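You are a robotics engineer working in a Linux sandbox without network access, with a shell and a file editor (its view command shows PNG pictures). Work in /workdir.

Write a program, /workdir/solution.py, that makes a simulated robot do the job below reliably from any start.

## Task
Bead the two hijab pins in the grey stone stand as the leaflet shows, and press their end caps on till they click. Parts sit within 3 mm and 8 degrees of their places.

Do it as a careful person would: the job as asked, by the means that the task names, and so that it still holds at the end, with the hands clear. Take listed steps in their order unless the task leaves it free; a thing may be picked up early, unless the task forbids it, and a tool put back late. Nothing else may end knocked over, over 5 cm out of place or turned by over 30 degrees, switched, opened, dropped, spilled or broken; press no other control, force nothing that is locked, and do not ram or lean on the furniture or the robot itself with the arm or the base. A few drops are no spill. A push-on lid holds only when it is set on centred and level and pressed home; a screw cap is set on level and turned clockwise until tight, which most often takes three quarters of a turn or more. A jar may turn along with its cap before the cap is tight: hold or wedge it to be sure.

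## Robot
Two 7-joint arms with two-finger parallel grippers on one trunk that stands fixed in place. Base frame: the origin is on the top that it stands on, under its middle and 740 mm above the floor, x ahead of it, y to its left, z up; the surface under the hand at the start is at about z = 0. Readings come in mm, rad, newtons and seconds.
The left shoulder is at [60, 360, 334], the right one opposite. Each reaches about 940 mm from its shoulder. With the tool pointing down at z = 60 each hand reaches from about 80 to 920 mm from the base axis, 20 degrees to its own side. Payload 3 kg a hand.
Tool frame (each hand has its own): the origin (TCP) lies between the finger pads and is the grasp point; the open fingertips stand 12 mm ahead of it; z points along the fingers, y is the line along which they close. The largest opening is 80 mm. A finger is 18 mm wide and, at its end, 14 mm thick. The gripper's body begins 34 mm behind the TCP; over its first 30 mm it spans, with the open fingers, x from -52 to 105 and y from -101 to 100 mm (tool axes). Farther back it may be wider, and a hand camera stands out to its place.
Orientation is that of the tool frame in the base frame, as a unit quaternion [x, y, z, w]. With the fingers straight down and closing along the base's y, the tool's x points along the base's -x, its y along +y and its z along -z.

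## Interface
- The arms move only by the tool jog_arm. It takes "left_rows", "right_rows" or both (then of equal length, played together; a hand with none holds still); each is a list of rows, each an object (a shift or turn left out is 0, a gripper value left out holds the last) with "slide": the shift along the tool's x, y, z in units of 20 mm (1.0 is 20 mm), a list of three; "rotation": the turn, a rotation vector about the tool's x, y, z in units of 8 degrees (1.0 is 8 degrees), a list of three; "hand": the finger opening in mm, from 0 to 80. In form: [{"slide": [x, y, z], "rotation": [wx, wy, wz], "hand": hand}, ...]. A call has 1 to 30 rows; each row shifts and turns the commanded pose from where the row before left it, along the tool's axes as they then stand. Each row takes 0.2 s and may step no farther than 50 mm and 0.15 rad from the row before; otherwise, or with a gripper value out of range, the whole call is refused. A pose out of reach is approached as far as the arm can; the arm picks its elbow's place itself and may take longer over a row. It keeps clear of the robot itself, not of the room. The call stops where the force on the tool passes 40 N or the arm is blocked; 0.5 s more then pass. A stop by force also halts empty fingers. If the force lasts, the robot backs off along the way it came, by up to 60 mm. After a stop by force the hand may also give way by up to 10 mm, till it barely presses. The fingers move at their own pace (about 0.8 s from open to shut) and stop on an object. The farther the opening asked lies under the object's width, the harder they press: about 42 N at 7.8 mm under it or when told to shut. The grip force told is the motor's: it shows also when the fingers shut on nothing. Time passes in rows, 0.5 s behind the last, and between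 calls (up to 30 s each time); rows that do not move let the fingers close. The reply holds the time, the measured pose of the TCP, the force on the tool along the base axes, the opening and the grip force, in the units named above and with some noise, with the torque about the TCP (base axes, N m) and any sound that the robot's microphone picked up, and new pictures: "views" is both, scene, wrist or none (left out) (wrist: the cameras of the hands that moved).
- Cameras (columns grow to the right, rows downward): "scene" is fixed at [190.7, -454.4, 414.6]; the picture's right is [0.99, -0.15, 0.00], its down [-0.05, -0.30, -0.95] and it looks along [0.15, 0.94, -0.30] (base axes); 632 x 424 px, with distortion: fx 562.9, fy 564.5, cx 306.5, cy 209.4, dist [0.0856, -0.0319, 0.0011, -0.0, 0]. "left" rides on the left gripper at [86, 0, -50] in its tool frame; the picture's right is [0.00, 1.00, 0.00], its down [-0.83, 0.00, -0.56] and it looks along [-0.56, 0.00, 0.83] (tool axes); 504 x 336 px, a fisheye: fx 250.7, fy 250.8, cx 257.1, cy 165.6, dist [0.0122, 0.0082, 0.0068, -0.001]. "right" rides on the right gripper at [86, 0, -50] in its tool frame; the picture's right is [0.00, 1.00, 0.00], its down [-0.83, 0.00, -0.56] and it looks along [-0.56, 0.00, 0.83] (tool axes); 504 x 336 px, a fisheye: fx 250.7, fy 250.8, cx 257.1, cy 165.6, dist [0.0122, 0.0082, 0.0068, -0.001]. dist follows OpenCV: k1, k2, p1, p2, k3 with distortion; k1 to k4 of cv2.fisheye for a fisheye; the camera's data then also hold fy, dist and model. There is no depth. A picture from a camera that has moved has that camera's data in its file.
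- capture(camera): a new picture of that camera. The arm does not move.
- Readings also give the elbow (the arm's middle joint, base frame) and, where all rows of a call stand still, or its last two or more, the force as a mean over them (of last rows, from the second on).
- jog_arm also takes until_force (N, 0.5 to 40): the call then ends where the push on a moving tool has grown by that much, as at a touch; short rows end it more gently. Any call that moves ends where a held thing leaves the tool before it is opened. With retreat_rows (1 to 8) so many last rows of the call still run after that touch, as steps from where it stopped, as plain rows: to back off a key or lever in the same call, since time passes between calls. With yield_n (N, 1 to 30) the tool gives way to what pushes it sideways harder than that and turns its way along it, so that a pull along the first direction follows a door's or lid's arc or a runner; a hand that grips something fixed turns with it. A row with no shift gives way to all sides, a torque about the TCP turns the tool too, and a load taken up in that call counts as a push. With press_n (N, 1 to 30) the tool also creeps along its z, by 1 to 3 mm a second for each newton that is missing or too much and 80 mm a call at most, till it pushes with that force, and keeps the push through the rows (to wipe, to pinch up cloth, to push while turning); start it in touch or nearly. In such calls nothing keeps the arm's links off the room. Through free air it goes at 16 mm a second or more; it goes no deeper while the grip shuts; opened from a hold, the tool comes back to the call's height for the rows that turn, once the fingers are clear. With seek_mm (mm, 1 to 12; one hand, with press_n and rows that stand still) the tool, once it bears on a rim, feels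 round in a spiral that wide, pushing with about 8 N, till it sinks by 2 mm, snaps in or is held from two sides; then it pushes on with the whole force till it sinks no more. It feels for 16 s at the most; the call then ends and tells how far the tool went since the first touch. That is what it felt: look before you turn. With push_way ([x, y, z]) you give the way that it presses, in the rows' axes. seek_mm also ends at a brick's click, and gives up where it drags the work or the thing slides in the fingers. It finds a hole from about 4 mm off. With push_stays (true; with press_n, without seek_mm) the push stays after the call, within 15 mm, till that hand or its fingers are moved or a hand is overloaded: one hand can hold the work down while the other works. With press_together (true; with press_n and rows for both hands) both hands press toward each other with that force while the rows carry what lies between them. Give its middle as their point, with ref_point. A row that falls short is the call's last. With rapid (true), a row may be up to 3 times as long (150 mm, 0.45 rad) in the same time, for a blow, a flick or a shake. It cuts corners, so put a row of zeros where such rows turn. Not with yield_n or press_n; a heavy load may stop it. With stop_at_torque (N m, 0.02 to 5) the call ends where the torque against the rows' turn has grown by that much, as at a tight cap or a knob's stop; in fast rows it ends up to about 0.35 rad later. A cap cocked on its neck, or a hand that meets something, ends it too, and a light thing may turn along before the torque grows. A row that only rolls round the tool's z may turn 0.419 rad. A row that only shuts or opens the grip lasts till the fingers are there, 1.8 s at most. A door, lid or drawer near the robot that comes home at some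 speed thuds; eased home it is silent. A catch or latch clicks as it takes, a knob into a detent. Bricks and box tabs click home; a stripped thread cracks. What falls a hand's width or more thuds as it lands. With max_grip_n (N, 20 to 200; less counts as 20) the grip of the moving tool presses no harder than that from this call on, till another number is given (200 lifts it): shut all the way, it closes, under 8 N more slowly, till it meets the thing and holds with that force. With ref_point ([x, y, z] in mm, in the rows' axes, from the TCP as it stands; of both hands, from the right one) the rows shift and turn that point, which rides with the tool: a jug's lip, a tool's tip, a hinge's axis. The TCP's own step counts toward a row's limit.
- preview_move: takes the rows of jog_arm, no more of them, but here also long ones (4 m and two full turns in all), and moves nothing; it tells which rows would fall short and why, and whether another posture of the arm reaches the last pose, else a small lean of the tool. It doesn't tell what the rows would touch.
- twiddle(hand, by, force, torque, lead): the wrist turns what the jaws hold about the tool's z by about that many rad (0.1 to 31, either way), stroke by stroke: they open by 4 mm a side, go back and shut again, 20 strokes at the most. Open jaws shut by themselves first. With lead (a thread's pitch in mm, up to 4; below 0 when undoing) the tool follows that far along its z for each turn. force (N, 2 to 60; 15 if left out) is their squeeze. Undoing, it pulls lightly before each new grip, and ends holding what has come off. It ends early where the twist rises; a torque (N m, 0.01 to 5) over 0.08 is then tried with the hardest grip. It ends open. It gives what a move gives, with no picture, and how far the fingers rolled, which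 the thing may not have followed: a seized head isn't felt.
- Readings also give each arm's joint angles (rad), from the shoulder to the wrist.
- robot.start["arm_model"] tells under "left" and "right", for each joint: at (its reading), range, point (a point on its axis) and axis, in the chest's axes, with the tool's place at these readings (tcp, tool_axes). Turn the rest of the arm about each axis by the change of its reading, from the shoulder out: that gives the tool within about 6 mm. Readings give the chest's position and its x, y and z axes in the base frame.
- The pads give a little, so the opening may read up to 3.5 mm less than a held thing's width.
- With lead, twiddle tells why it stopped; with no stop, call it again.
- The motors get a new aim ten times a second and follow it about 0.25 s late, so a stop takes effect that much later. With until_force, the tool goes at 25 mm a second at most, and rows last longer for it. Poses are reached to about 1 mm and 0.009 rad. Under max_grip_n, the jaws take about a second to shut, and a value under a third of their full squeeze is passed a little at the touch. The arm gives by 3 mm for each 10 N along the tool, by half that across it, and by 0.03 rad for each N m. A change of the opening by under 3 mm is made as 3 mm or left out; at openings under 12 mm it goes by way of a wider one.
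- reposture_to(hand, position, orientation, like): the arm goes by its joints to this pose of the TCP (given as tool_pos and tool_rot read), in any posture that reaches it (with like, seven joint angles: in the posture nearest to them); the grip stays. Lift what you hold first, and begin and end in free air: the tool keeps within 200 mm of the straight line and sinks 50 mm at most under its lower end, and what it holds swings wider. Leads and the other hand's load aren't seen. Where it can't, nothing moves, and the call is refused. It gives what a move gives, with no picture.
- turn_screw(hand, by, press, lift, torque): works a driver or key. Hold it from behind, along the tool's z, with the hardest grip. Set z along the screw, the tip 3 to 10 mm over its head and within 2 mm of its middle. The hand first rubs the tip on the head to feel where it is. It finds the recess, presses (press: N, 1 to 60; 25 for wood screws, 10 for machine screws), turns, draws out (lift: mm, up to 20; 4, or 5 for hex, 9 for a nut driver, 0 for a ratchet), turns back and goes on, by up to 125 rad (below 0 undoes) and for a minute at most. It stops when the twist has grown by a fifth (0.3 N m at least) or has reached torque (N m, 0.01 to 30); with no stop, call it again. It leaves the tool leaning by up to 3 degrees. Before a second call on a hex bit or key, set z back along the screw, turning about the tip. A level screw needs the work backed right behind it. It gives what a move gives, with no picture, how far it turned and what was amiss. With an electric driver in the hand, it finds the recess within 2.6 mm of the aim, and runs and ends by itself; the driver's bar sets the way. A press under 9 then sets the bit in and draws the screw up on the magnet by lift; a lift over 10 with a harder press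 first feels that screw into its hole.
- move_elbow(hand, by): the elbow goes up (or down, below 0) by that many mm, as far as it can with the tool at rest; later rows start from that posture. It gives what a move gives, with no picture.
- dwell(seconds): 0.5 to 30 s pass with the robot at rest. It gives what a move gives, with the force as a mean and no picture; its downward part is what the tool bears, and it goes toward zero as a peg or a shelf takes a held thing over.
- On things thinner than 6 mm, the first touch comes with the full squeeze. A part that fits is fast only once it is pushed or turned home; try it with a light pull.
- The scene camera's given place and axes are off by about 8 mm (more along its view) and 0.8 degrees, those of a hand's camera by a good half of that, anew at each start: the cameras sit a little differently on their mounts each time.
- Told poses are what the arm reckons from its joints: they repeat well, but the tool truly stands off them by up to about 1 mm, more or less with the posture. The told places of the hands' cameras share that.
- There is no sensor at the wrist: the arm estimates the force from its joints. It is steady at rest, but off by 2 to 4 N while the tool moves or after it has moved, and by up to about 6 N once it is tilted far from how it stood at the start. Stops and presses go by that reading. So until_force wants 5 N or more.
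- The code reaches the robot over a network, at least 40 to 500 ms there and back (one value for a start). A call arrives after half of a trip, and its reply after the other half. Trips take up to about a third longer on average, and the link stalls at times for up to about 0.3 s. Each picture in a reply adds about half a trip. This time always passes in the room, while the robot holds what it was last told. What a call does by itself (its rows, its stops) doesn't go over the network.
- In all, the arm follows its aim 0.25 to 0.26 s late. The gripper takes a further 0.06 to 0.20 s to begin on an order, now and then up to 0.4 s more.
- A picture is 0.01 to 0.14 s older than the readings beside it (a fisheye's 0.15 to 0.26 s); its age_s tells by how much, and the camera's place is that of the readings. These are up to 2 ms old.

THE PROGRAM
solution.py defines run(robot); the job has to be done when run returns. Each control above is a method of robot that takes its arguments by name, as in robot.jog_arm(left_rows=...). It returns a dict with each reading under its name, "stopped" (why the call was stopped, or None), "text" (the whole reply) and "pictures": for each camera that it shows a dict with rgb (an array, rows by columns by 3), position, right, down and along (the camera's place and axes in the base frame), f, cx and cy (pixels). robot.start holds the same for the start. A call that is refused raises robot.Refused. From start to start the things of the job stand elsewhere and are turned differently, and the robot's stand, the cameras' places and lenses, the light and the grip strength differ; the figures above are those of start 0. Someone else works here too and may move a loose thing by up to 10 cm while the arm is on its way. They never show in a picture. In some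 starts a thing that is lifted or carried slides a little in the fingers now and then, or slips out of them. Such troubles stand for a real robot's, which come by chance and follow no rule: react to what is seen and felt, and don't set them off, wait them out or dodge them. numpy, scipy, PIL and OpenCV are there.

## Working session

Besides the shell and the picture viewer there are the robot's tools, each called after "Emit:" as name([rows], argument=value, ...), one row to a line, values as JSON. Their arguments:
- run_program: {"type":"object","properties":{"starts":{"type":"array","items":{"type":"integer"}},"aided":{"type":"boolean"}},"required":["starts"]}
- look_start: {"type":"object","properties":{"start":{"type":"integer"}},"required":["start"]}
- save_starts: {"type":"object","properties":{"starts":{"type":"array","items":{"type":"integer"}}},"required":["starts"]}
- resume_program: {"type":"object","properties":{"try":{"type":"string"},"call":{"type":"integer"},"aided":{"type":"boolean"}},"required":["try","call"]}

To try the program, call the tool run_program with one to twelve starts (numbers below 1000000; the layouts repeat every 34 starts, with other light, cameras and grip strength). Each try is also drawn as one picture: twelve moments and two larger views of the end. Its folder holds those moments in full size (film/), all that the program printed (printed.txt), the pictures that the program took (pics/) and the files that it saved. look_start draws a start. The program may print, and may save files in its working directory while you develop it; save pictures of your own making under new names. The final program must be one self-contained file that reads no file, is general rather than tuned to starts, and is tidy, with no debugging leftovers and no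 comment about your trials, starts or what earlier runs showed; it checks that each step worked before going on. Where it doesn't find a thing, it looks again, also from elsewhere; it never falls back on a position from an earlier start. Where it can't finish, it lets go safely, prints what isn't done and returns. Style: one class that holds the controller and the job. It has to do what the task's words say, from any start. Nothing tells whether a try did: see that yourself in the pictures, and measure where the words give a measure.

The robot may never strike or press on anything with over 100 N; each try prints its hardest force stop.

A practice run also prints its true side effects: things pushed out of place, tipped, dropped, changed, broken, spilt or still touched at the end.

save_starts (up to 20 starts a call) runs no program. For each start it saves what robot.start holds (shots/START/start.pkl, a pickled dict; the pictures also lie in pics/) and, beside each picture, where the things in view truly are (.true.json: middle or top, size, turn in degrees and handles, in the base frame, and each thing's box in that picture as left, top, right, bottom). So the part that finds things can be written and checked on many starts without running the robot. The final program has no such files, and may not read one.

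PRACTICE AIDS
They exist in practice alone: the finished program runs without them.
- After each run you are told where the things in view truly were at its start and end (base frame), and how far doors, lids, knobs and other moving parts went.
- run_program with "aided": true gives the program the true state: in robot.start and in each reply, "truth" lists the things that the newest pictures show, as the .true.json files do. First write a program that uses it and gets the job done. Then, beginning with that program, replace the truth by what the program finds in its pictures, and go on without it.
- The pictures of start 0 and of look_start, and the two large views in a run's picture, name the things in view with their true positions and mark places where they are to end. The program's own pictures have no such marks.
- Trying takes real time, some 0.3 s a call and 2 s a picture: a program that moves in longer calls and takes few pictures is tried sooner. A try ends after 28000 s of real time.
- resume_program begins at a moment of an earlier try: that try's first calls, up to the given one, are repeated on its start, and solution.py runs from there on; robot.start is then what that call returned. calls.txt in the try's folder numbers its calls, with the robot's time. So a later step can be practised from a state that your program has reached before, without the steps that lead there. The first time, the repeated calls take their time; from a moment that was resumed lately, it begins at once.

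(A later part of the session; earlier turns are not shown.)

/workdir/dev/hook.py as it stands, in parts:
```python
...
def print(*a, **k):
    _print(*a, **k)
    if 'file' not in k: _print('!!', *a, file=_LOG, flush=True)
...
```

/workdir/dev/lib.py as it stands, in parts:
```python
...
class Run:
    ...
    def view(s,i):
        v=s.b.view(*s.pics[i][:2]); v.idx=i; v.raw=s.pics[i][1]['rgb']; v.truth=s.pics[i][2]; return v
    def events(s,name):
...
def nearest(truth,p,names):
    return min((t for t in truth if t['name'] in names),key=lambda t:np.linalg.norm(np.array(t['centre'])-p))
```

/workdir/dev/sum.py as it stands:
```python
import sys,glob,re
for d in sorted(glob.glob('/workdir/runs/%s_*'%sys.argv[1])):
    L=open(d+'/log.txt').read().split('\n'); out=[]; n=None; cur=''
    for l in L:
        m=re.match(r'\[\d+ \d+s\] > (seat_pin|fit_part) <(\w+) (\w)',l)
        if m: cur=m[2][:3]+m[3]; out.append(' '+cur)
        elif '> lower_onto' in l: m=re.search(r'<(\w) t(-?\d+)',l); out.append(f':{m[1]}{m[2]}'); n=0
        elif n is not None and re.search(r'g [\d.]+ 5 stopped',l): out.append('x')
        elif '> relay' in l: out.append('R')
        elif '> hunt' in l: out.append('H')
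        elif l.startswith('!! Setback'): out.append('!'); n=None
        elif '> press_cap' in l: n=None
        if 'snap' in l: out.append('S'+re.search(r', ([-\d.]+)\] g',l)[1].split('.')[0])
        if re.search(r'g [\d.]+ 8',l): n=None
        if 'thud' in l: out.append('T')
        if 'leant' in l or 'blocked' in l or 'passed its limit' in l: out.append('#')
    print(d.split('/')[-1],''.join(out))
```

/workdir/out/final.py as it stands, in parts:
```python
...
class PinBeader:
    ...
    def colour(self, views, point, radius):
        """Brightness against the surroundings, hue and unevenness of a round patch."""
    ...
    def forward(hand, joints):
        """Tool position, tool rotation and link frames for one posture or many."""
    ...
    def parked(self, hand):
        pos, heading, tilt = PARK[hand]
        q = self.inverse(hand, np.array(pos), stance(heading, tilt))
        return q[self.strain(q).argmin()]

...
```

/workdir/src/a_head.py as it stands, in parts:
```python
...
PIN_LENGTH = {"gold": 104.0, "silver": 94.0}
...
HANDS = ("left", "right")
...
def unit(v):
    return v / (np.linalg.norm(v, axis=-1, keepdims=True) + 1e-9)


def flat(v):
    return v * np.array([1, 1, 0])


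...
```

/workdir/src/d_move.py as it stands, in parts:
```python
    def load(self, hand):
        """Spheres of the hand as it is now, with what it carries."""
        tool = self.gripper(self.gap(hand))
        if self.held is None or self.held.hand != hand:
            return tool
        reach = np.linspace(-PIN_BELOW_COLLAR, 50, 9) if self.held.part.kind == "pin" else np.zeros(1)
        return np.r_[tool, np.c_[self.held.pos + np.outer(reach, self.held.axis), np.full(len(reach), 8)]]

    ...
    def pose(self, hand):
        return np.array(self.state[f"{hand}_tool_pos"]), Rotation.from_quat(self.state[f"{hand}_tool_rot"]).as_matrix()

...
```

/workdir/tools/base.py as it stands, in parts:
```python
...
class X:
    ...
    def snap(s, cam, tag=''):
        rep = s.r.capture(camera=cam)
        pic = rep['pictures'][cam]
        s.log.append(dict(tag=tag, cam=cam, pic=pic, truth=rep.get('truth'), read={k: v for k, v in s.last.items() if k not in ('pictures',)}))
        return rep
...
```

Emit:
run_program(starts=[0,1,6,7,8,9,10,12,13,15], aided=true)

```text
start 0: the program ran to its end; ended at 339 s after 225 calls; force stops 0; side effects: none; picture: runs/023_start0/film.png
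truly, at the start (base frame, mm): pin stand middle [347.0, 565.0, 26.0], turned -4.0 degrees; hijab pin middle [233.0, 190.0, 55.0], turned -65.0 degrees; bead middle [541.0, 291.0, 5.0], turned 4.0 degrees; bead middle [546.0, 408.0, 5.0], turned -148.0 degrees; bead middle [399.0, 415.0, 10.0], turned -40.0 degrees; bead middle [561.0, 345.0, 5.0], turned -157.0 degrees; hijab pin middle [276.0, 210.0, 50.0], turned -65.0 degrees; bead middle [545.0, 480.0, 5.0], turned -164.0 degrees; bead middle [484.0, 326.0, 10.0], turned 94.0 degrees; bead middle [359.0, 336.0, 8.0], turned -108.0 degrees; end cap middle [193.0, 514.0, 7.0], turned 74.0 degrees; end cap middle [307.0, 371.0, 7.0], turned 167.0 degrees; rolled hijab middle [437.0, 50.0, 46.0], turned -115.0 degrees; rolled hijab middle [437.0, -30.0, 46.0], turned 44.0 degrees; rolled hijab middle [357.0, 50.0, 46.0], turned 178.0 degrees; rolled hijab middle [357.0, -30.0, 46.0], turned -23.0 degrees
truly, at the end (base frame, mm): pin stand middle [347.0, 565.0, 26.0], turned -4.0 degrees; hijab pin middle [318.0, 567.0, 57.0], turned 2.0 degrees; bead middle [318.0, 568.0, 66.0], turned 26.0 degrees; bead middle [319.0, 567.0, 76.0], turned -118.0 degrees; bead middle [399.0, 415.0, 10.0], turned -40.0 degrees; bead middle [561.0, 345.0, 5.0], turned -157.0 degrees; hijab pin middle [375.0, 563.0, 52.0], turned -85.0 degrees; bead middle [374.0, 563.0, 66.0], turned -70.0 degrees; bead middle [484.0, 326.0, 10.0], turned 94.0 degrees; bead middle [359.0, 336.0, 8.0], turned -108.0 degrees; end cap middle [193.0, 514.0, 7.0], turned 74.0 degrees; end cap middle [307.0, 371.0, 7.0], turned 167.0 degrees; bamboo organiser middle [336.0, -220.0, 32.0], turned -90.0 degrees; rolled hijab middle [357.0, -30.0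, 46.0], turned -23.0 degrees; rolled hijab middle [277.0, -30.0, 46.0], turned -90.0 degrees; rolled hijab middle [437.0, -30.0, 46.0], turned 44.0 degrees
Setback: no hand can get at the pink bead.
Setback: no hand can get at the pink bead.
Setback: no hand can get at the pink bead.
Setback: no hand can get at the pink bead.
Setback: no hand can get at the pink bead.
Setback: no hand can get at the pink bead.
Setback: no hand can get at the pink bead.
Giving up: a step keeps failing.
Not done: pink bead (silver), red bead (gold), black bead (silver), white bead (gold), gold cap (gold), silver cap (silver)
cpu 32

start 1: the program ran to its end; ended at 570 s after 448 calls; force stops 0; side effects: none; picture: runs/023_start1/film.png
truly, at the start (base frame, mm): pin stand middle [269.0, 246.0, 26.0], turned -44.0 degrees; hijab pin middle [260.0, 94.0, 55.0], turned -106.0 degrees; bead middle [476.0, 132.0, 10.0], turned 148.0 degrees; bead middle [410.0, 35.0, 5.0], turned -61.0 degrees; bead middle [517.0, 171.0, 5.0], turned -91.0 degrees; bead middle [351.0, 354.0, 5.0], turned -161.0 degrees; hijab pin middle [307.0, 81.0, 50.0], turned -106.0 degrees; bead middle [387.0, 206.0, 10.0], turned 41.0 degrees; bead middle [475.0, 386.0, 5.0], turned -154.0 degrees; bead middle [467.0, 30.0, 5.0], turned -5.0 degrees; end cap middle [341.0, 436.0, 7.0], turned -93.0 degrees; end cap middle [400.0, 451.0, 7.0], turned 136.0 degrees; leaflet middle [639.0, 299.0, 133.0], turned -90.0 degrees; long divider middle [494.0, -195.0, 35.0], turned -90.0 degrees; rolled hijab middle [387.0, -50.0, 46.0], turned -115.0 degrees; long divider middle [459.0, -195.0, 35.0], turned -90.0 degrees
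truly, at the end (base frame, mm): pin stand middle [269.0, 246.0, 26.0], turned -44.0 degrees; hijab pin middle [250.0, 265.0, 57.0], turned 163.0 degrees; bead middle [250.0, 266.0, 66.0], turned -2.0 degrees; bead middle [250.0, 265.0, 76.0], turned -53.0 degrees; bead middle [249.0, 266.0, 86.0], turned 141.0 degrees; bead middle [249.0, 265.0, 96.0], turned -12.0 degrees; bead middle [289.0, 226.0, 66.0], turned 23.0 degrees; bead middle [288.0, 226.0, 76.0], turned -8.0 degrees; bead middle [289.0, 226.0, 86.0], turned -35.0 degrees; end cap middle [250.0, 265.0, 109.0], turned -22.0 degrees; end cap middle [289.0, 226.0, 99.0], turned 166.0 degrees; rolled hijab middle [307.0, -130.0, 46.0], turned -23.0 degrees; rolled hijab middle [387.0, -130.0, 46.0], turned 44.0 degrees; rolled hijab middle [227.0, -130.0, 46.0], turned -90.0 degrees; rolled hijab middle [307.0, -50.0, 46.0], turned 178.0 degrees; rolled hijab middle [387.0, -50.0, 46.0], turned -115.0 degrees
Both pins are beaded and capped.
cpu 30

start 6: the program ran to its end; ended at 238 s after 174 calls; force stops 0; side effects: none; picture: runs/023_start6/film.png
truly, at the start (base frame, mm): pin stand middle [225.0, 424.0, 26.0], turned 128.0 degrees; hijab pin middle [265.0, 274.0, 55.0], turned -113.0 degrees; bead middle [465.0, 366.0, 10.0], turned 97.0 degrees; bead middle [502.0, 295.0, 10.0], turned 59.0 degrees; bead middle [450.0, 567.0, 5.0], turned 106.0 degrees; bead middle [322.0, 343.0, 5.0], turned 96.0 degrees; hijab pin middle [309.0, 256.0, 50.0], turned -113.0 degrees; bead middle [411.0, 192.0, 5.0], turned 24.0 degrees; bead middle [503.0, 429.0, 10.0], turned -138.0 degrees; bead middle [225.0, 569.0, 5.0], turned -100.0 degrees; end cap middle [315.0, 440.0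, 7.0], turned 113.0 degrees; end cap middle [396.0, 476.0, 7.0], turned -63.0 degrees; rolled hijab middle [437.0, 100.0, 46.0], turned -115.0 degrees; rolled hijab middle [437.0, 20.0, 46.0], turned 44.0 degrees; rolled hijab middle [357.0, 100.0, 46.0], turned 178.0 degrees; rolled hijab middle [357.0, 20.0, 46.0], turned -23.0 degrees
truly, at the end (base frame, mm): pin stand middle [225.0, 424.0, 26.0], turned 128.0 degrees; hijab pin middle [242.0, 402.0, 57.0], turned 6.0 degrees; bead middle [242.0, 402.0, 66.0], turned 85.0 degrees; bead middle [502.0, 295.0, 10.0], turned 59.0 degrees; bead middle [450.0, 567.0, 5.0], turned 106.0 degrees; bead middle [322.0, 343.0, 5.0], turned 96.0 degrees; hijab pin middle [208.0, 446.0, 52.0], turned -52.0 degrees; bead middle [325.0, 152.0, 5.0], turned 70.0 degrees; bead middle [503.0, 429.0, 10.0], turned -138.0 degrees; bead middle [225.0, 569.0, 5.0], turned -100.0 degrees; end cap middle [315.0, 440.0, 7.0], turned 113.0 degrees; end cap middle [396.0, 476.0, 7.0], turned -63.0 degrees; bamboo organiser middle [336.0, -170.0, 32.0], turned -90.0 degrees; rolled hijab middle [357.0, 20.0, 46.0], turned -23.0 degrees; rolled hijab middle [277.0, 20.0, 46.0], turned -90.0 degrees; rolled hijab middle [437.0, 20.0, 46.0], turned 44.0 degrees
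Setback: no hand can get at the blue bead.
Setback: no hand can get at the blue bead.
Setback: no hand can get at the blue bead.
Setback: no hand can get at the blue bead.
Setback: no hand can get at the blue bead.
Setback: no hand can get at the blue bead.
Setback: no hand can get at the blue bead.
Giving up: a step keeps failing.
Not done: blue bead (silver), white bead (gold), pink bead (silver), red bead (gold), black bead (silver), white bead (gold), gold cap (gold), silver cap (silver)
cpu 40

start 7: the program ran to its end; ended at 482 s after 418 calls; force stops 0; side effects: none; picture: runs/023_start7/film.png
truly, at the start (base frame, mm): pin stand middle [435.0, 461.0, 26.0], turned -177.0 degrees; hijab pin middle [263.0, 205.0, 55.0], turned -78.0 degrees; bead middle [542.0, 262.0, 10.0], turned -45.0 degrees; bead middle [448.0, 193.0, 10.0], turned 105.0 degrees; bead middle [305.0, 345.0, 5.0], turned 52.0 degrees; bead middle [389.0, 366.0, 5.0], turned 140.0 degrees; hijab pin middle [310.0, 215.0, 50.0], turned -78.0 degrees; bead middle [499.0, 110.0, 5.0], turned 59.0 degrees; bead middle [155.0, 259.0, 5.0], turned -31.0 degrees; bead middle [505.0, 270.0, 10.0], turned 88.0 degrees; end cap middle [156.0, 431.0, 7.0], turned -58.0 degrees; end cap middle [380.0, 299.0, 7.0], turned 20.0 degrees; rolled hijab middle [437.0, 0.0, 46.0], turned -115.0 degrees; long divider middle [544.0, -145.0, 35.0], turned -90.0 degrees; rolled hijab middle [437.0, -80.0, 46.0], turned 44.0 degrees; long divider middle [509.0, -145.0, 35.0], turned -90.0 degrees
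truly, at the end (base frame, mm): pin stand middle [435.0, 461.0, 26.0], turned -177.0 degrees; hijab pin middle [463.0, 463.0, 57.0], turned 33.0 degrees; bead middle [462.0, 463.0, 66.0], turned 135.0 degrees; bead middle [463.0, 463.0, 96.0], turned 145.0 degrees; bead middle [463.0, 463.0, 86.0], turned 31.0 degrees; bead middle [463.0, 463.0, 76.0], turned -145.0 degrees; hijab pin middle [407.0, 460.0, 52.0], turned -177.0 degrees; bead middle [407.0, 459.0, 66.0], turned -81.0 degrees; bead middle [407.0, 459.0, 76.0], turned -91.0 degrees; bead middle [407.0, 460.0, 86.0], turned -32.0 degrees; end cap middle [463.0, 463.0, 109.0], turned -151.0 degrees; end cap middle [407.0, 460.0, 99.0], turned 59.0 degrees; rolled hijab middle [357.0, -80.0, 46.0], turned -23.0 degrees; rolled hijab middle [277.0, -80.0, 46.0], turned -90.0 degrees; rolled hijab middle [437.0, -80.0, 46.0], turned 44.0 degrees; bamboo organiser middle [336.0, -270.0, 32.0], turned -90.0 degrees
Both pins are beaded and capped.
cpu 33

start 8: the program ran to its end; ended at 105 s after 75 calls; force stops 0; side effects: gold pin is still touched; picture: runs/023_start8/film.png
truly, at the start (base frame, mm): pin stand middle [215.0, 334.0, 26.0], turned -76.0 degrees; hijab pin middle [204.0, 215.0, 55.0], turned -108.0 degrees; bead middle [275.0, 420.0, 5.0], turned -96.0 degrees; bead middle [212.0, 105.0, 5.0], turned 100.0 degrees; bead middle [525.0, 247.0, 10.0], turned -108.0 degrees; bead middle [542.0, 122.0, 5.0], turned 136.0 degrees; hijab pin middle [249.0, 200.0, 50.0], turned -108.0 degrees; bead middle [314.0, 340.0, 5.0], turned -139.0 degrees; bead middle [538.0, 181.0, 10.0], turned -81.0 degrees; bead middle [397.0, 423.0, 5.0], turned -81.0 degrees;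 end cap middle [214.0, 458.0, 7.0], turned 105.0 degrees; end cap middle [442.0, 389.0, 7.0], turned 178.0 degrees; rolled hijab middle [437.0, 0.0, 46.0], turned -115.0 degrees; rolled hijab middle [437.0, -80.0, 46.0], turned 44.0 degrees; rolled hijab middle [357.0, 0.0, 46.0], turned 178.0 degrees; rolled hijab middle [357.0, -80.0, 46.0], turned -23.0 degrees
truly, at the end (base frame, mm): pin stand middle [215.0, 334.0, 26.0], turned -76.0 degrees; hijab pin middle [233.0, 342.0, 123.0], turned 16.0 degrees; bead middle [275.0, 420.0, 5.0], turned -96.0 degrees; bead middle [212.0, 105.0, 5.0], turned 100.0 degrees; bead middle [525.0, 247.0, 10.0], turned -108.0 degrees; bead middle [542.0, 122.0, 5.0], turned 136.0 degrees; hijab pin middle [250.0, 200.0, 50.0], turned -109.0 degrees; bead middle [314.0, 340.0, 5.0], turned -139.0 degrees; bead middle [538.0, 181.0, 10.0], turned -81.0 degrees; bead middle [397.0, 423.0, 5.0], turned -81.0 degrees; end cap middle [214.0, 458.0, 7.0], turned 105.0 degrees; end cap middle [442.0, 389.0, 7.0], turned 178.0 degrees; wooden block middle [227.0, 207.0, 25.0], turned -18.0 degrees; bead board middle [507.0, 277.0, 3.0], turned -89.0 degrees; rolled hijab middle [357.0, -80.0, 46.0], turned -23.0 degrees; rolled hijab middle [277.0, -80.0, 46.0], turned -90.0 degrees
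s)
  File "solution.py", line 1378, in w
    r = fn(s, *a, **k); x = ''
  File "solution.py", line 1245, in seat_pin
    seat = self.seat(self.confirm_box("stand", self.two_looks(put)), pin.metal)
                     ~~~~~~~~~~~~~~~~^^^^^^^^^^^^^^^^^^^^^^^^^^^^^^
  File "solution.py", line 1378, in w
    r = fn(s, *a, **k); x = ''
  File "solution.py", line 992, in confirm_box
    self.put_aside()
    ~~~~~~~~~~~~~~^^
  File "solution.py", line 1131, in put_aside
    plan = self.set_down_plan(held.part, held.hand, held.tilt, held.pos, stance(0, held.tilt) @ held.axis)
  File "solution.py", line 1110, in set_down_plan
    height = max(self.underside(part.kind, axis), 1.2 - corners.min())
                 ~~~~~~~~~~~~~~^^^^^^^^^^^^^^^^^
  File "solution.py", line 932, in underside
    return (PROFILE[kind] @ (np.hypot(*axis[:2]), -axis[2])).max()
            ~~~~~~~^^^^^^
KeyError: 'pin'

cpu 20

start 9: the program ran to its end; ended at 300 s after 190 calls; force stops 0; side effects: none; picture: runs/023_start9/film.png
truly, at the start (base frame, mm): pin stand middle [70.0, 147.0, 26.0], turned -117.0 degrees; hijab pin middle [246.0, 90.0, 55.0], turned -84.0 degrees; bead middle [465.0, 397.0, 5.0], turned 31.0 degrees; bead middle [199.0, 277.0, 5.0], turned -31.0 degrees; bead middle [332.0, 290.0, 5.0], turned -154.0 degrees; bead middle [518.0, 233.0, 5.0], turned -159.0 degrees; hijab pin middle [293.0, 95.0, 50.0], turned -84.0 degrees; bead middle [263.0, 277.0, 5.0], turned 63.0 degrees; bead middle [415.0, 57.0, 5.0], turned 62.0 degrees; bead middle [264.0, 195.0, 5.0], turned 131.0 degrees; end cap middle [316.0, 408.0, 7.0], turned 27.0 degrees; end cap middle [234.0, 326.0, 7.0], turned -55.0 degrees; leaflet middle [641.0, 270.0, 133.0],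 turned -90.0 degrees; rolled hijab middle [387.0, -50.0, 46.0], turned -115.0 degrees; bead board middle [437.0, 240.0, 3.0], turned -90.0 degrees; rolled hijab middle [387.0, -130.0, 46.0], turned 44.0 degrees
truly, at the end (base frame, mm): pin stand middle [70.0, 147.0, 26.0], turned -117.0 degrees; hijab pin middle [82.0, 172.0, 57.0], turned 96.0 degrees; bead middle [465.0, 397.0, 5.0], turned 31.0 degrees; bead middle [199.0, 277.0, 5.0], turned -31.0 degrees; bead middle [332.0, 290.0, 5.0], turned -154.0 degrees; bead middle [518.0, 233.0, 5.0], turned -159.0 degrees; hijab pin middle [306.0, 117.0, 56.0], turned 67.0 degrees; bead middle [263.0, 277.0, 5.0], turned 63.0 degrees; bead middle [415.0, 57.0, 5.0], turned 62.0 degrees; bead middle [264.0, 195.0, 5.0], turned 131.0 degrees; end cap middle [316.0, 408.0, 7.0], turned 27.0 degrees; end cap middle [234.0, 326.0, 7.0], turned -55.0 degrees; rolled hijab middle [307.0, -130.0, 46.0], turned -23.0 degrees; rolled hijab middle [387.0, -130.0, 46.0], turned 44.0 degrees; rolled hijab middle [227.0, -130.0, 46.0], turned -90.0 degrees; rolled hijab middle [307.0, -50.0, 46.0], turned 178.0 degrees
Setback: no clear way for the right arm.
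Setback: the fingers did not close on the silver pin.
Setback: the fingers did not close on the silver pin.
Setback: the fingers did not close on the silver pin.
Setback: the fingers did not close on the silver pin.
Setback: the fingers did not close on the silver pin.
Setback: the fingers did not close on the silver pin.
Giving up: a step keeps failing.
Not done: silver pin (silver), green bead (gold), blue bead (silver), white bead (gold), pink bead (silver), red bead (gold), black bead (silver), white bead (gold), gold cap (gold), silver cap (silver)
cpu 34

start 10: the program ran to its end; ended at 650 s after 506 calls; force stops 0; side effects: none; picture: runs/023_start10/film.png
truly, at the start (base frame, mm): pin stand middle [294.0, 292.0, 26.0], turned 164.0 degrees; hijab pin middle [292.0, 133.0, 55.0], turned -71.0 degrees; bead middle [380.0, 345.0, 5.0], turned 16.0 degrees; bead middle [473.0, 156.0, 5.0], turned 73.0 degrees; bead middle [508.0, 209.0, 10.0], turned -165.0 degrees; bead middle [426.0, 482.0, 5.0], turned 15.0 degrees; hijab pin middle [338.0, 149.0, 50.0], turned -71.0 degrees; bead middle [388.0, 226.0, 5.0], turned -126.0 degrees; bead middle [415.0, 433.0, 5.0], turned 13.0 degrees; bead middle [349.0, 459.0, 5.0], turned 27.0 degrees; end cap middle [209.0, 356.0, 7.0], turned 154.0 degrees; end cap middle [472.0, 459.0, 7.0], turned -176.0 degrees; rolled hijab middle [437.0, 0.0, 46.0], turned -115.0 degrees; long divider middle [544.0, -145.0, 35.0], turned -90.0 degrees; rolled hijab middle [437.0, -80.0, 46.0], turned 44.0 degrees; long divider middle [509.0, -145.0, 35.0], turned -90.0 degrees
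truly, at the end (base frame, mm): pin stand middle [294.0, 292.0, 26.0], turned 164.0 degrees; bead middle [321.0, 284.0, 66.0], turned 33.0 degrees; bead middle [321.0, 285.0, 76.0], turned 77.0 degrees; bead middle [321.0, 284.0, 86.0], turned 174.0 degrees; bead middle [321.0, 284.0, 96.0], turned 14.0 degrees; bead middle [267.0, 299.0, 66.0], turned 113.0 degrees; bead middle [267.0, 300.0, 76.0], turned -49.0 degrees; bead middle [267.0, 300.0, 86.0], turned 117.0 degrees; end cap middle [321.0, 285.0, 109.0], turned 55.0 degrees; end cap middle [267.0, 300.0, 99.0], turned -166.0 degrees; rolled hijab middle [357.0, -80.0, 46.0], turned -23.0 degrees; rolled hijab middle [277.0, -80.0, 46.0], turned -90.0 degrees; rolled hijab middle [437.0, -80.0, 46.0], turned 44.0 degrees; bamboo organiser middle [336.0, -270.0, 32.0], turned -90.0 degrees; rolled hijab middle [357.0, 0.0, 46.0], turned 178.0 degrees; rolled hijab middle [277.0, 0.0, 46.0], turned 111.0 degrees
Setback: the left arm refused a move: it found no way there; nothing moved.
Setback: the right hand fell short of its aim.
Setback: the left arm refused a move: it found no way there; nothing moved.
Both pins are beaded and capped.
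cpu 45

start 12: the program ran to its end; ended at 486 s after 417 calls; force stops 0; side effects: none; picture: runs/023_start12/film.png
truly, at the start (base frame, mm): pin stand middle [267.0, 425.0, 26.0], turned 33.0 degrees; hijab pin middle [333.0, 308.0, 55.0], turned -85.0 degrees; bead middle [491.0, 448.0, 10.0], turned 102.0 degrees; bead middle [408.0, 165.0, 5.0], turned -47.0 degrees; bead middle [487.0, 199.0, 5.0], turned -172.0 degrees; bead middle [474.0, 263.0, 10.0], turned 74.0 degrees; hijab pin middle [380.0, 312.0, 50.0], turned -85.0 degrees; bead middle [442.0, 440.0, 10.0], turned 106.0 degrees; bead middle [525.0, 422.0, 10.0], turned -31.0 degrees; bead middle [526.0, 529.0, 5.0], turned 141.0 degrees; end cap middle [463.0, 546.0, 7.0], turned -143.0 degrees; end cap middle [390.0, 562.0, 7.0], turned -121.0 degrees; rolled hijab middle [437.0, 50.0, 46.0], turned -115.0 degrees; long divider middle [544.0, -95.0, 35.0], turned -90.0 degrees; rolled hijab middle [437.0, -30.0, 46.0], turned 44.0 degrees; long divider middle [509.0, -95.0, 35.0], turned -90.0 degrees
truly, at the end (base frame, mm): pin stand middle [267.0, 425.0, 26.0], turned 33.0 degrees; hijab pin middle [244.0, 410.0, 57.0], turned 52.0 degrees; bead middle [243.0, 410.0, 66.0], turned 113.0 degrees; bead middle [243.0, 410.0, 76.0], turned -129.0 degrees; bead middle [244.0, 410.0, 86.0], turned 158.0 degrees; bead middle [244.0, 410.0, 96.0], turned 94.0 degrees; hijab pin middle [291.0, 440.0, 52.0], turned -64.0 degrees; bead middle [291.0, 440.0, 66.0], turned 80.0 degrees; bead middle [291.0, 440.0, 76.0], turned -161.0 degrees; bead middle [291.0, 441.0, 86.0], turned -47.0 degrees; end cap middle [244.0, 410.0, 109.0], turned -94.0 degrees; end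 cap middle [291.0, 440.0, 99.0], turned -72.0 degrees; bamboo organiser middle [336.0, -220.0, 32.0], turned -90.0 degrees; rolled hijab middle [357.0, -30.0, 46.0], turned -23.0 degrees; rolled hijab middle [277.0, -30.0, 46.0], turned -90.0 degrees; rolled hijab middle [437.0, -30.0, 46.0], turned 44.0 degrees
Both pins are beaded and capped.
cpu 30

start 13: the program ran to its end; ended at 433 s after 378 calls; force stops 0; side effects: none; picture: runs/023_start13/film.png
truly, at the start (base frame, mm): pin stand middle [334.0, 291.0, 26.0], turned -157.0 degrees; hijab pin middle [320.0, 124.0, 55.0], turned -59.0 degrees; bead middle [551.0, 217.0, 10.0], turned -78.0 degrees; bead middle [295.0, 413.0, 5.0], turned 95.0 degrees; bead middle [486.0, 343.0, 10.0], turned 168.0 degrees; bead middle [526.0, 350.0, 8.0], turned 51.0 degrees; hijab pin middle [361.0, 149.0, 50.0], turned -59.0 degrees; bead middle [325.0, 508.0, 5.0], turned -29.0 degrees; bead middle [579.0, 275.0, 8.0], turned -41.0 degrees; bead middle [448.0, 462.0, 5.0], turned 147.0 degrees; end cap middle [199.0, 360.0, 7.0], turned 37.0 degrees; end cap middle [368.0, 449.0, 7.0], turned 107.0 degrees; rolled hijab middle [437.0, 0.0, 46.0], turned -115.0 degrees; rolled hijab middle [437.0, -80.0, 46.0], turned 44.0 degrees; rolled hijab middle [357.0, 0.0, 46.0], turned 178.0 degrees; rolled hijab middle [357.0, -80.0, 46.0], turned -23.0 degrees
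truly, at the end (base frame, mm): pin stand middle [334.0, 291.0, 26.0], turned -157.0 degrees; hijab pin middle [361.0, 303.0, 57.0], turned 70.0 degrees; bead middle [361.0, 303.0, 66.0], turned -40.0 degrees; bead middle [361.0, 302.0, 76.0], turned 13.0 degrees; bead middle [486.0, 343.0, 10.0], turned 168.0 degrees; bead middle [526.0, 350.0, 8.0], turned 52.0 degrees; hijab pin middle [309.0, 280.0, 52.0], turned 142.0 degrees; bead middle [308.0, 281.0, 66.0], turned -20.0 degrees; bead middle [308.0, 280.0, 76.0], turned -157.0 degrees; bead middle [448.0, 462.0, 5.0], turned 147.0 degrees; end cap middle [199.0, 360.0, 7.0], turned 37.0 degrees; end cap middle [368.0, 449.0, 7.0], turned 107.0 degrees; rolled hijab middle [357.0, -80.0, 46.0], turned -23.0 degrees; rolled hijab middle [277.0, -80.0, 46.0], turned -90.0 degrees; rolled hijab middle [437.0, -80.0, 46.0], turned 44.0 degrees; bamboo organiser middle [336.0, -270.0, 32.0], turned -90.0 degrees
Setback: the right arm refused a move: it found no way there; nothing moved.
Setback: no hand can get at the red bead.
Setback: no hand can get at the red bead.
Setback: no hand can get at the red bead.
Setback: no hand can get at the red bead.
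Setback: no hand can get at the red bead.
Setback: no hand can get at the red bead.
Setback: no hand can get at the red bead.
Giving up: a step keeps failing.
Not done: red bead (gold), black bead (silver), white bead (gold), gold cap (gold), silver cap (silver)
cpu 34

start 15: the program ran to its end; ended at 565 s after 465 calls; force stops 0; side effects: none; picture: runs/023_start15/film.png
truly, at the start (base frame, mm): pin stand middle [365.0, 78.0, 26.0], turned -178.0 degrees; hijab pin middle [186.0, 233.0, 55.0], turned -90.0 degrees; bead middle [379.0, 424.0, 5.0], turned 139.0 degrees; bead middle [401.0, 372.0, 5.0], turned 99.0 degrees; bead middle [392.0, 304.0, 5.0], turned 89.0 degrees; bead middle [524.0, 447.0, 5.0], turned 42.0 degrees; hijab pin middle [234.0, 233.0, 50.0], turned -90.0 degrees; bead middle [563.0, 272.0, 5.0], turned 47.0 degrees; bead middle [287.0, 268.0, 5.0], turned 120.0 degrees; bead middle [339.0, 186.0, 5.0], turned -112.0 degrees; end cap middle [373.0, 480.0, 7.0], turned 160.0 degrees; end cap middle [322.0, 358.0, 7.0], turned 131.0 degrees; rolled hijab middle [437.0, 0.0, 46.0], turned -115.0 degrees; rolled hijab middle [437.0, -80.0, 46.0], turned 44.0 degrees; leaflet middle [689.0, 278.0, 133.0], turned -91.0 degrees; rolled hijab middle [357.0, 0.0, 46.0], turned 178.0 degrees
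truly, at the end (base frame, mm): pin stand middle [365.0, 78.0, 26.0], turned -178.0 degrees; bead middle [393.0, 79.0, 96.0], turned 1.0 degrees; bead middle [337.0, 77.0, 66.0], turned 10.0 degrees; bead middle [337.0, 78.0, 76.0], turned -119.0 degrees; bead middle [337.0, 77.0, 86.0], turned -125.0 degrees; end cap middle [393.0, 79.0, 109.0], turned 150.0 degrees; end cap middle [337.0, 77.0, 99.0], turned 100.0 degrees; rolled hijab middle [357.0, -80.0, 46.0], turned -23.0 degrees; rolled hijab middle [277.0, -80.0, 46.0], turned -90.0 degrees; rolled hijab middle [437.0, -80.0, 46.0], turned 44.0 degrees; bamboo organiser middle [336.0, -270.0, 32.0], turned -90.0 degrees; rolled hijab middle [357.0, 0.0, 46.0], turned 178.0 degrees; rolled hijab middle [277.0, 0.0, 46.0], turned 111.0 degrees; long divider middle [509.0, -145.0, 35.0], turned -90.0 degrees; rolled hijab middle [437.0, 0.0, 46.0], turned -115.0 degrees; long divider middle [544.0, -145.0, 35.0], turned -90.0 degrees
Both pins are beaded and capped.
cpu 31
```

```bash
cd /workdir; python3 dev/sum.py 023; grep -h "confirm_box\|survey ->" runs/023_start8/log.txt | cut -c1-100,400-; tail -12 runs/023_start8/log.txt | head -3 | cut -c1-150; grep -B12 "!! $" runs/023_start8/log.txt | cut -c1-150; for s in 0 6 13; do grep -B7 -m1 "no hand" runs/023_start$s/log.txt | grep -v "^    \." | cut -c1-330; done; grep -h -B4 "refused a\|fell short" runs/023_start1[03]/log.txt | cut -c1-200;  grep -B7 -m1 "no clear" runs/023_start9/log.txt | cut -c1-150
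```

```text
023_start0  golp:l45x silp:l35x greb:l35xx blub:l35 whib:l35 pinbR! pinbR! pinbR! pinbR! pinbR! pinbR! pinbR!
023_start1  golp:r25 silp:r25x greb:r25 blub:r25 whib:r35 pinb:r25 redbH:r35 blab:r35 whib:r25 golc:r35xS15 silc:l25xS8
023_start10  golp:r25 silp:r15x greb:l35 blub:r35 whib:l25 pinb! pinb:r15 redb:l25 blab:l45 whib:l25 golcR! golcR! golcR:l25S9 silcH:l25xS8
023_start12  golp:r25 silp:l25x greb:l25 blub:l35 whib:r25 pinb:l35 redb:r25 blab:l25 whib:l35 golc:l35xS9 silc:l35xS10
023_start13  golp:r25x silp:r25xxx greb:r25 blub:l35xxxxxxxx whib:l25x pinbR! pinb:l35 redbR! redbR! redbR! redbR! redbR! redbR! redbR!
023_start15  golp:r15x silp:r25xxxxxx greb:r35 blub:r35 whib:r25 pinb:r25 redbH:r25 blab:r25 whib:l25 golc:l35S10 silc:l25xS7
023_start6  golp:r25 silp:l45x greb:l35 blubHR! blubR! blubR! blubR! blubR! blubR! blubR!
023_start7  golp:l35x silp:l25x greb:l35 blub:l25 whib:l25 pinb:l45 redb:l25 blab:l25 whib:l25 golcR:l25S9 silc:l25S9
023_start8  golp
023_start9  golp:r25x silp! silp! silp! silp! silp! silp! silp!
[35]   survey -> None <gold pin [202.7 215.1  50. ] > <silver pin [248.  199.2  50. ] > <green bead  332.8   0. ] 283.9 s0.77> <box [225.4 207.1   0. ] 340.6 s0.81> <box [507.6 275.8   0. ] 91.2 s0.26>)
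[60]   confirm_box block -> <box [227.7 207.9   0. ] 342.7 s0.81> 
    seat = self.seat(self.confirm_box("stand", self.two_looks(put)), pin.metal)
  File "solution.py", line 992, in confirm_box
    ~~~~~~~~~~~~~~^^
  File "solution.py", line 1131, in put_aside
    plan = self.set_down_plan(held.part, held.hand, held.tilt, held.pos, stance(0, held.tilt) @ held.axis)
[221 328s] > fit_part <pink bead [484.4 326.1   5. ] >
[221 328s] > relay <pink bead [484.4 326.1   5. ] > (<l t35 h130 c0.5 p[374. 566.  77.] y0> <l t45 h130 c0.9 p[374. 566.  77.] y0> <l t25 h130 c1.4 p[374. 566.  77.] y0>)
!! Setback: no hand can get at the pink bead.
[163 217s] > hover <l t30 h150 c0.1 p[412. 190.   0.] y0>
[166 220s] > hover <l t15 h195 c0.1 p[412. 190.   0.] y0>
[169 223s] > hover <l t40 h90 c0.2 p[412. 190.   0.] y0>
[172 227s] > relay <blue bead [325.5 151.5   5. ] > (<l t45 h240 c0.9 p[208. 446.  77.] y0> <l t35 h240 c1.4 p[208. 446.  77.] y0>)
!! Setback: no hand can get at the blue bead.
[365 412s] > hover <l t25 h170 c0.3 p[485. 344.  10.] y0>
[373]   inspect <red bead [487.9 344.2   5. ] > -> True  TRUE [486.0, 343.0, 10.0] tilt 0
[373 420s] > relay <red bead [487.9 344.2   5. ] > (<l t35 h170 c0.3 p[360. 303.  87.] y0> <l t25 h180 c0.3 p[360. 303.  87.] y0> <r t25 h180 c0.4 p[360. 303.  87.] y0> <r t35 h170 c0.5 p[360. 303.  87.] y0>)
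!! Setback: no hand can get at the red bead.
    .246 jog l [415.6 432.7  57.2] F [0.6, -0.3, -1.1] g 13.2 
[246 314s] > hover <l t15 h350 c2.2 p[267. 299.  77.] y0>
    .247 rep l [483.1 380.2 131.9] F [0.1, -1.4, -2.6] g 13.2 
   REFUSED reposture_to it found no way there; nothing moved
!! Setback: the left arm refused a move: it found no way there; nothing moved.
--
[389 494s] > grasp <gold cap [207.1 356.    7. ] > <r t-10 h350 c3.1 p[209. 355.   7.] y0> [207.1  355.95   7.  ] 12.00
    .390 jog r [207.5 355.8  57.8] F [0.1, -1.0, -1.0] g 23.8 
    .391 jog r [207.8 355.9  49.8] F [0.1, -1.9, 0.9] g 23.8  right hand out of reach, approached as far as the arm can: row 1 (row 1: the arm would meet the robot's body; 
    .392 jog r [207.6 355.9  49.8] F [0.2, -1.9, 1.1] g 23.8  right hand out of reach, approached as far as the arm can: row 1 (row 1: the arm would meet the robot's body; 
!! Setback: the right hand fell short of its aim.
--
    .397 rep l [546.  284.5 581.7] F [-2.3, -2.6, -2.2] g 23.6 
    .398 rep l [514.6 398.1 260.4] F [-0.2, -1.2, -1.4] g 23.6 
    .399 rep l [231.7 359.4  84.6] F [1.5, 0.1, -0.8] g 23.6 
   REFUSED reposture_to it found no way there; nothing moved
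!! Setback: the left arm refused a move: it found no way there; nothing moved.
--
    .316 rep r [604.2 275.1  84.1] F [-0.5, -2.7, 0.2] g 14.0 
    .317 rep r [484.8 358.5  56.5] F [1.3, -3.6, -1.1] g 14.0 
    .318 rep r [339.4 437.3 118. ] F [1.8, -3.3, -1.8] g 14.0 
   REFUSED reposture_to it found no way there; nothing moved
!! Setback: the right arm refused a move: it found no way there; nothing moved.
    .93 jog r [291.9  95.1 142.4] F [-0.2, 1.0, -0.5] g 24.1 
    .94 jog r [292.5  93.5  91.5] F [-1.0, 1.3, 0.1] g 24.1 
    .95 jog r [293.3  94.3  91.7] F [-0.9, 1.0, 0.1] g 24.1 
    .96 jog r [292.3  94.3  78.5] F [-2.2, 1.0, 0.1] g 24.1 7
    .97 jog r [292.5  94.4  78.7] F [-1.8, 1.3, 0.3] g 2.3 
    .98 jog r [291.3  94.7 142.8] F [-0.4, 1.7, 0.9] g 2.3 
[98 156s] > hover <r t15 h210 c2.8 p[ 55. 123.  80.] y0>
!! Setback: no clear way for the right arm.
```

```bash
cd /workdir; cat >> dev/lib.py <<'E'
def restore(r,call=None):
    call=max(k for k in r.snap if call is None or k<=call); cache={}
    class U(pickle.Unpickler):
        def persistent_load(s,i):
            if i not in cache: cache[i]=r.view(i)
            return cache[i]
    vars(r.b).update(U(io.BytesIO(r.snap[call])).load()); b=r.b
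    b.state={}
    for h in HANDS: put(b,h,b.parked(h)); b.state[h+'_finger_gap']=24
    return b
def put(b,h,q):
    p,R,_=b.forward(h,q); b.state.update({h+'_joint angles':q,h+'_tool_pos':p,h+'_tool_rot':Rotation.from_matrix(R).as_quat()})
E
cat > dev/v.py <<'E'
from lib import *
for d in sorted(glob.glob('/workdir/runs/02[23]_*')):
  r=Run(d.split('/')[-1]); o=[]
  for call,a,res,T in r.events('confirm_box'):
    h=r.b.held
    if not h: continue
    p,R=r.b.pose(h.hand)
    c=p+R@(h.pos+(h.axis*(PIN_LENGTH[h.part.colour]/2-47) if h.part.kind=='pin' else 0))
    t=nearest(T,c,['hijab pin'] if h.part.kind=='pin' else ['bead','end cap'])
    e=(t['centre']-c); ah=unit(flat(R[:,0])); e=np.array([e@ah,e@R[:,1],e[2]])
    if h.part.kind=='pin' or np.linalg.norm(e)>2 or t['tilt']>2: o.append(f"{h.part.colour[:3]}{h.part.kind[0]}{e.round(1)}t{t['tilt']}")
  print(r.name,*o)
E
python3 dev/v.py; sed -n '/seat_pin <silver/,/fit_part/p' runs/023_start15/log.txt | grep "confirm_box st\|lower_onto\|stopped\| [589]$" | cut -c1-130; grep "find_tip <silver" runs/023_start15/log.txt | sed -n 2,3p;  sed -n '/fit_part <blue/,/fit_part <white/p' runs/023_start13/log.txt | grep "find_tip\|in_hand\|lower_onto\|stopped\| [589]$" | cut -c1-200
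```

```text
022_start2 golp[ 1.1 -0.2  0.4]t0 silp[ 0.3 -0.8 -0. ]t0 greb[ 2.3 -0.  -0.3]t0 blub[ 1.9 -0.7 -0.2]t0
022_start3 golp[ 0.8 -0.1  0.6]t1 silp[ 0.3 -0.9 -0.1]t0 greb[ 2.2  0.4 -0. ]t0 whib[2.4 0.4 0.5]t0 pinb[2.  0.3 0.3]t0
022_start4 golp[ 0.3 -0.5 -0.3]t0 silp[-0.9  0.1 -0.1]t0
022_start5 golp[0.5 0.5 0. ]t0 silp[ 0.2 -0.2 -0.6]t0 silp[-0.5 -0.2  0.3]t1 silp[-0.5 -0.5  1.2]t1 silp[1.6 0.1 0.7]t1 pinb[2.6 0.3 0.6]t1 blab[2.  0.4 0.2]t0
023_start0 golp[ 1.1 -0.3  0.2]t1 silp[ 1.7 -0.1  0.1]t0
023_start1 golp[-0.3  0.6  0.5]t0 silp[-0.6 -0.2 -0.3]t0
023_start10 golp[-0.4  0.3  0. ]t0 silp[-0.2  0.7  0. ]t0
023_start12 golp[ 0.1  0.4 -0.2]t0 silp[-0.3  0.2 -0.1]t0
023_start13 golp[-1.  -0.3 -0.3]t0 silp[1.3 0.  0.3]t0
023_start15 golp[-1.4  0.3  0.6]t0 silp[-0.7 -0.3 -0.2]t0
023_start6 golp[-0.1  0.1 -0.5]t0 silp[-1.   0.6  0.1]t0
023_start7 golp[-0.2 -0.6 -0. ]t0 silp[-1.4 -0.2  0.2]t1
023_start8
023_start9 golp[-0.4 -0.6 -0.4]t0 silp[ 0.9 -1.4  0.3]t30 silp[ -6.7  29.6 -60.9]t90 silp[ 42.7  28.3 -61.5]t90 silp[ 45.8  11.6 -61.8]t90 silp[ 38.5   3.6 -61.1]t90 silp[ 13.   -6.2 -61.7]t90
[100]   confirm_box stand -> <box [363.7  77.    0. ] 182.0 s0.74> 
[100 127s] > lower_onto <r t25 h310 c0.6 p[336.  75.  80.] y0> [-32.07  -0.01  67.36] [335.74  76.01  52.  ] 2.60 12
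    .103 jog r [336.2  75.4 122.5] F [2.6, 1.2, 0.4] g 2.1 5 stopped in row 6 (right hand): the force on the tool changed by as mu
    .108 jog r [337.6  74.8 120. ] F [0.8, 3.9, 0.6] g 2.1 5 stopped in row 7 (right hand): the force on the tool changed by as mu
    .112 jog r [334.7  77.  124.7] F [1.5, 0.6, 1.9] g 2.1 5 stopped in row 4 (right hand): the force on the tool changed by as mu
    .116 jog r [333.9  74.2 126.6] F [-1.3, 2.8, 0.7] g 2.4 5 stopped in row 4 (right hand): the force on the tool changed by as m
    .120 jog r [338.   76.3 116.7] F [-1.3, 0.6, 0.5] g 2.4 5 stopped in row 8 (right hand): the force on the tool changed by as m
    .121 jog r [337.7  76.8  86.6] F [-1.4, -1.0, 3.9] g 2.4 9
    .122 jog r [337.6  76.3  80.6] F [1.0, 1.3, 1.7] g 2.4 5 stopped in row 6 (right hand): the force on the tool changed by as mu
[126]   find_tip <silver pin [335.6  74.9  52. ] > -> ([336.71  75.27  99.  ] 0.39)  TRUE [336.0, 77.0, 52.0] tilt 0
[181]   find_tip <silver pin [335.6  74.9  52. ] > -> ([335.8   76.34  99.  ] 0.45)  TRUE [336.0, 77.0, 52.0] tilt 0
[197]   find_tip <silver pin [308.  281.5  52. ] > -> ([308.14 282.5   99.  ] 0.46)  TRUE [309.0, 281.0, 52.0] tilt 0
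[197]   in_hand (<v> <v>) -> ([-4.89  1.42  9.64] [ 0.57  0.   -0.82] 0.50)  was [-5.38  0.    9.3 ] [ 0.57  0.   -0.82] world [288.69 264.44 136.41] [-0. -0.  1.] TRUE [287.0, 264.0, 137.0] tilt 0
[197 233s] > lower_onto <l t35 h90 c1.2 p[308. 281.  77.] y0> [-7.75  1.41 13.74] [308.14 282.5   99.  ] 1.40 7
    .200 jog l [306.7 281.2 114.4] F [-0.5, -1.3, 2.7] g 13.3 5 stopped in row 4 (left hand): the force on the tool changed by as much as was asked; the commanded pose now li
    .204 jog l [306.9 282.1 114.3] F [-2.2, 1.0, 3.5] g 13.3 5 stopped in row 4 (left hand): the force on the tool changed by as much as was asked; the commanded pose now li
    .210 jog l [306.9 279.1 114.4] F [0.1, -1.2, 3.1] g 13.3 5 stopped in row 4 (left hand): the force on the tool changed by as much as was asked; the commanded pose now li
    .214 jog l [308.1 281.  114. ] F [-1.0, -2.9, 0.3] g 13.3 5 stopped in row 4 (left hand): the force on the tool changed by as much as was asked; the commanded pose now li
    .223 jog l [304.9 281.3 114.2] F [-1.6, -1.6, 1.9] g 13.3 5 stopped in row 4 (left hand): the force on the tool changed by as much as was asked; the commanded pose now li
    .232 jog l [308.7 282.2 114.2] F [-2.0, 0.1, 2.4] g 13.3 5 stopped in row 4 (left hand): the force on the tool changed by as much as was asked; the commanded pose now li
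    .236 jog l [305.7 280.  114.2] F [0.5, -1.4, 3.3] g 13.3 5 stopped in row 4 (left hand): the force on the tool changed by as much as was asked; the commanded pose now li
    .242 jog l [305.7 282.1 114.2] F [0.1, -1.3, 2.1] g 13.3 5 stopped in row 4 (left hand): the force on the tool changed by as much as was asked; the commanded pose now li
    .246 jog l [308.  279.7 107.3] F [-1.4, -0.7, 3.4] g 13.3 5
    .247 jog l [308.2 279.8  89.6] F [-1.3, -0.8, 0.9] g 13.3 8
```

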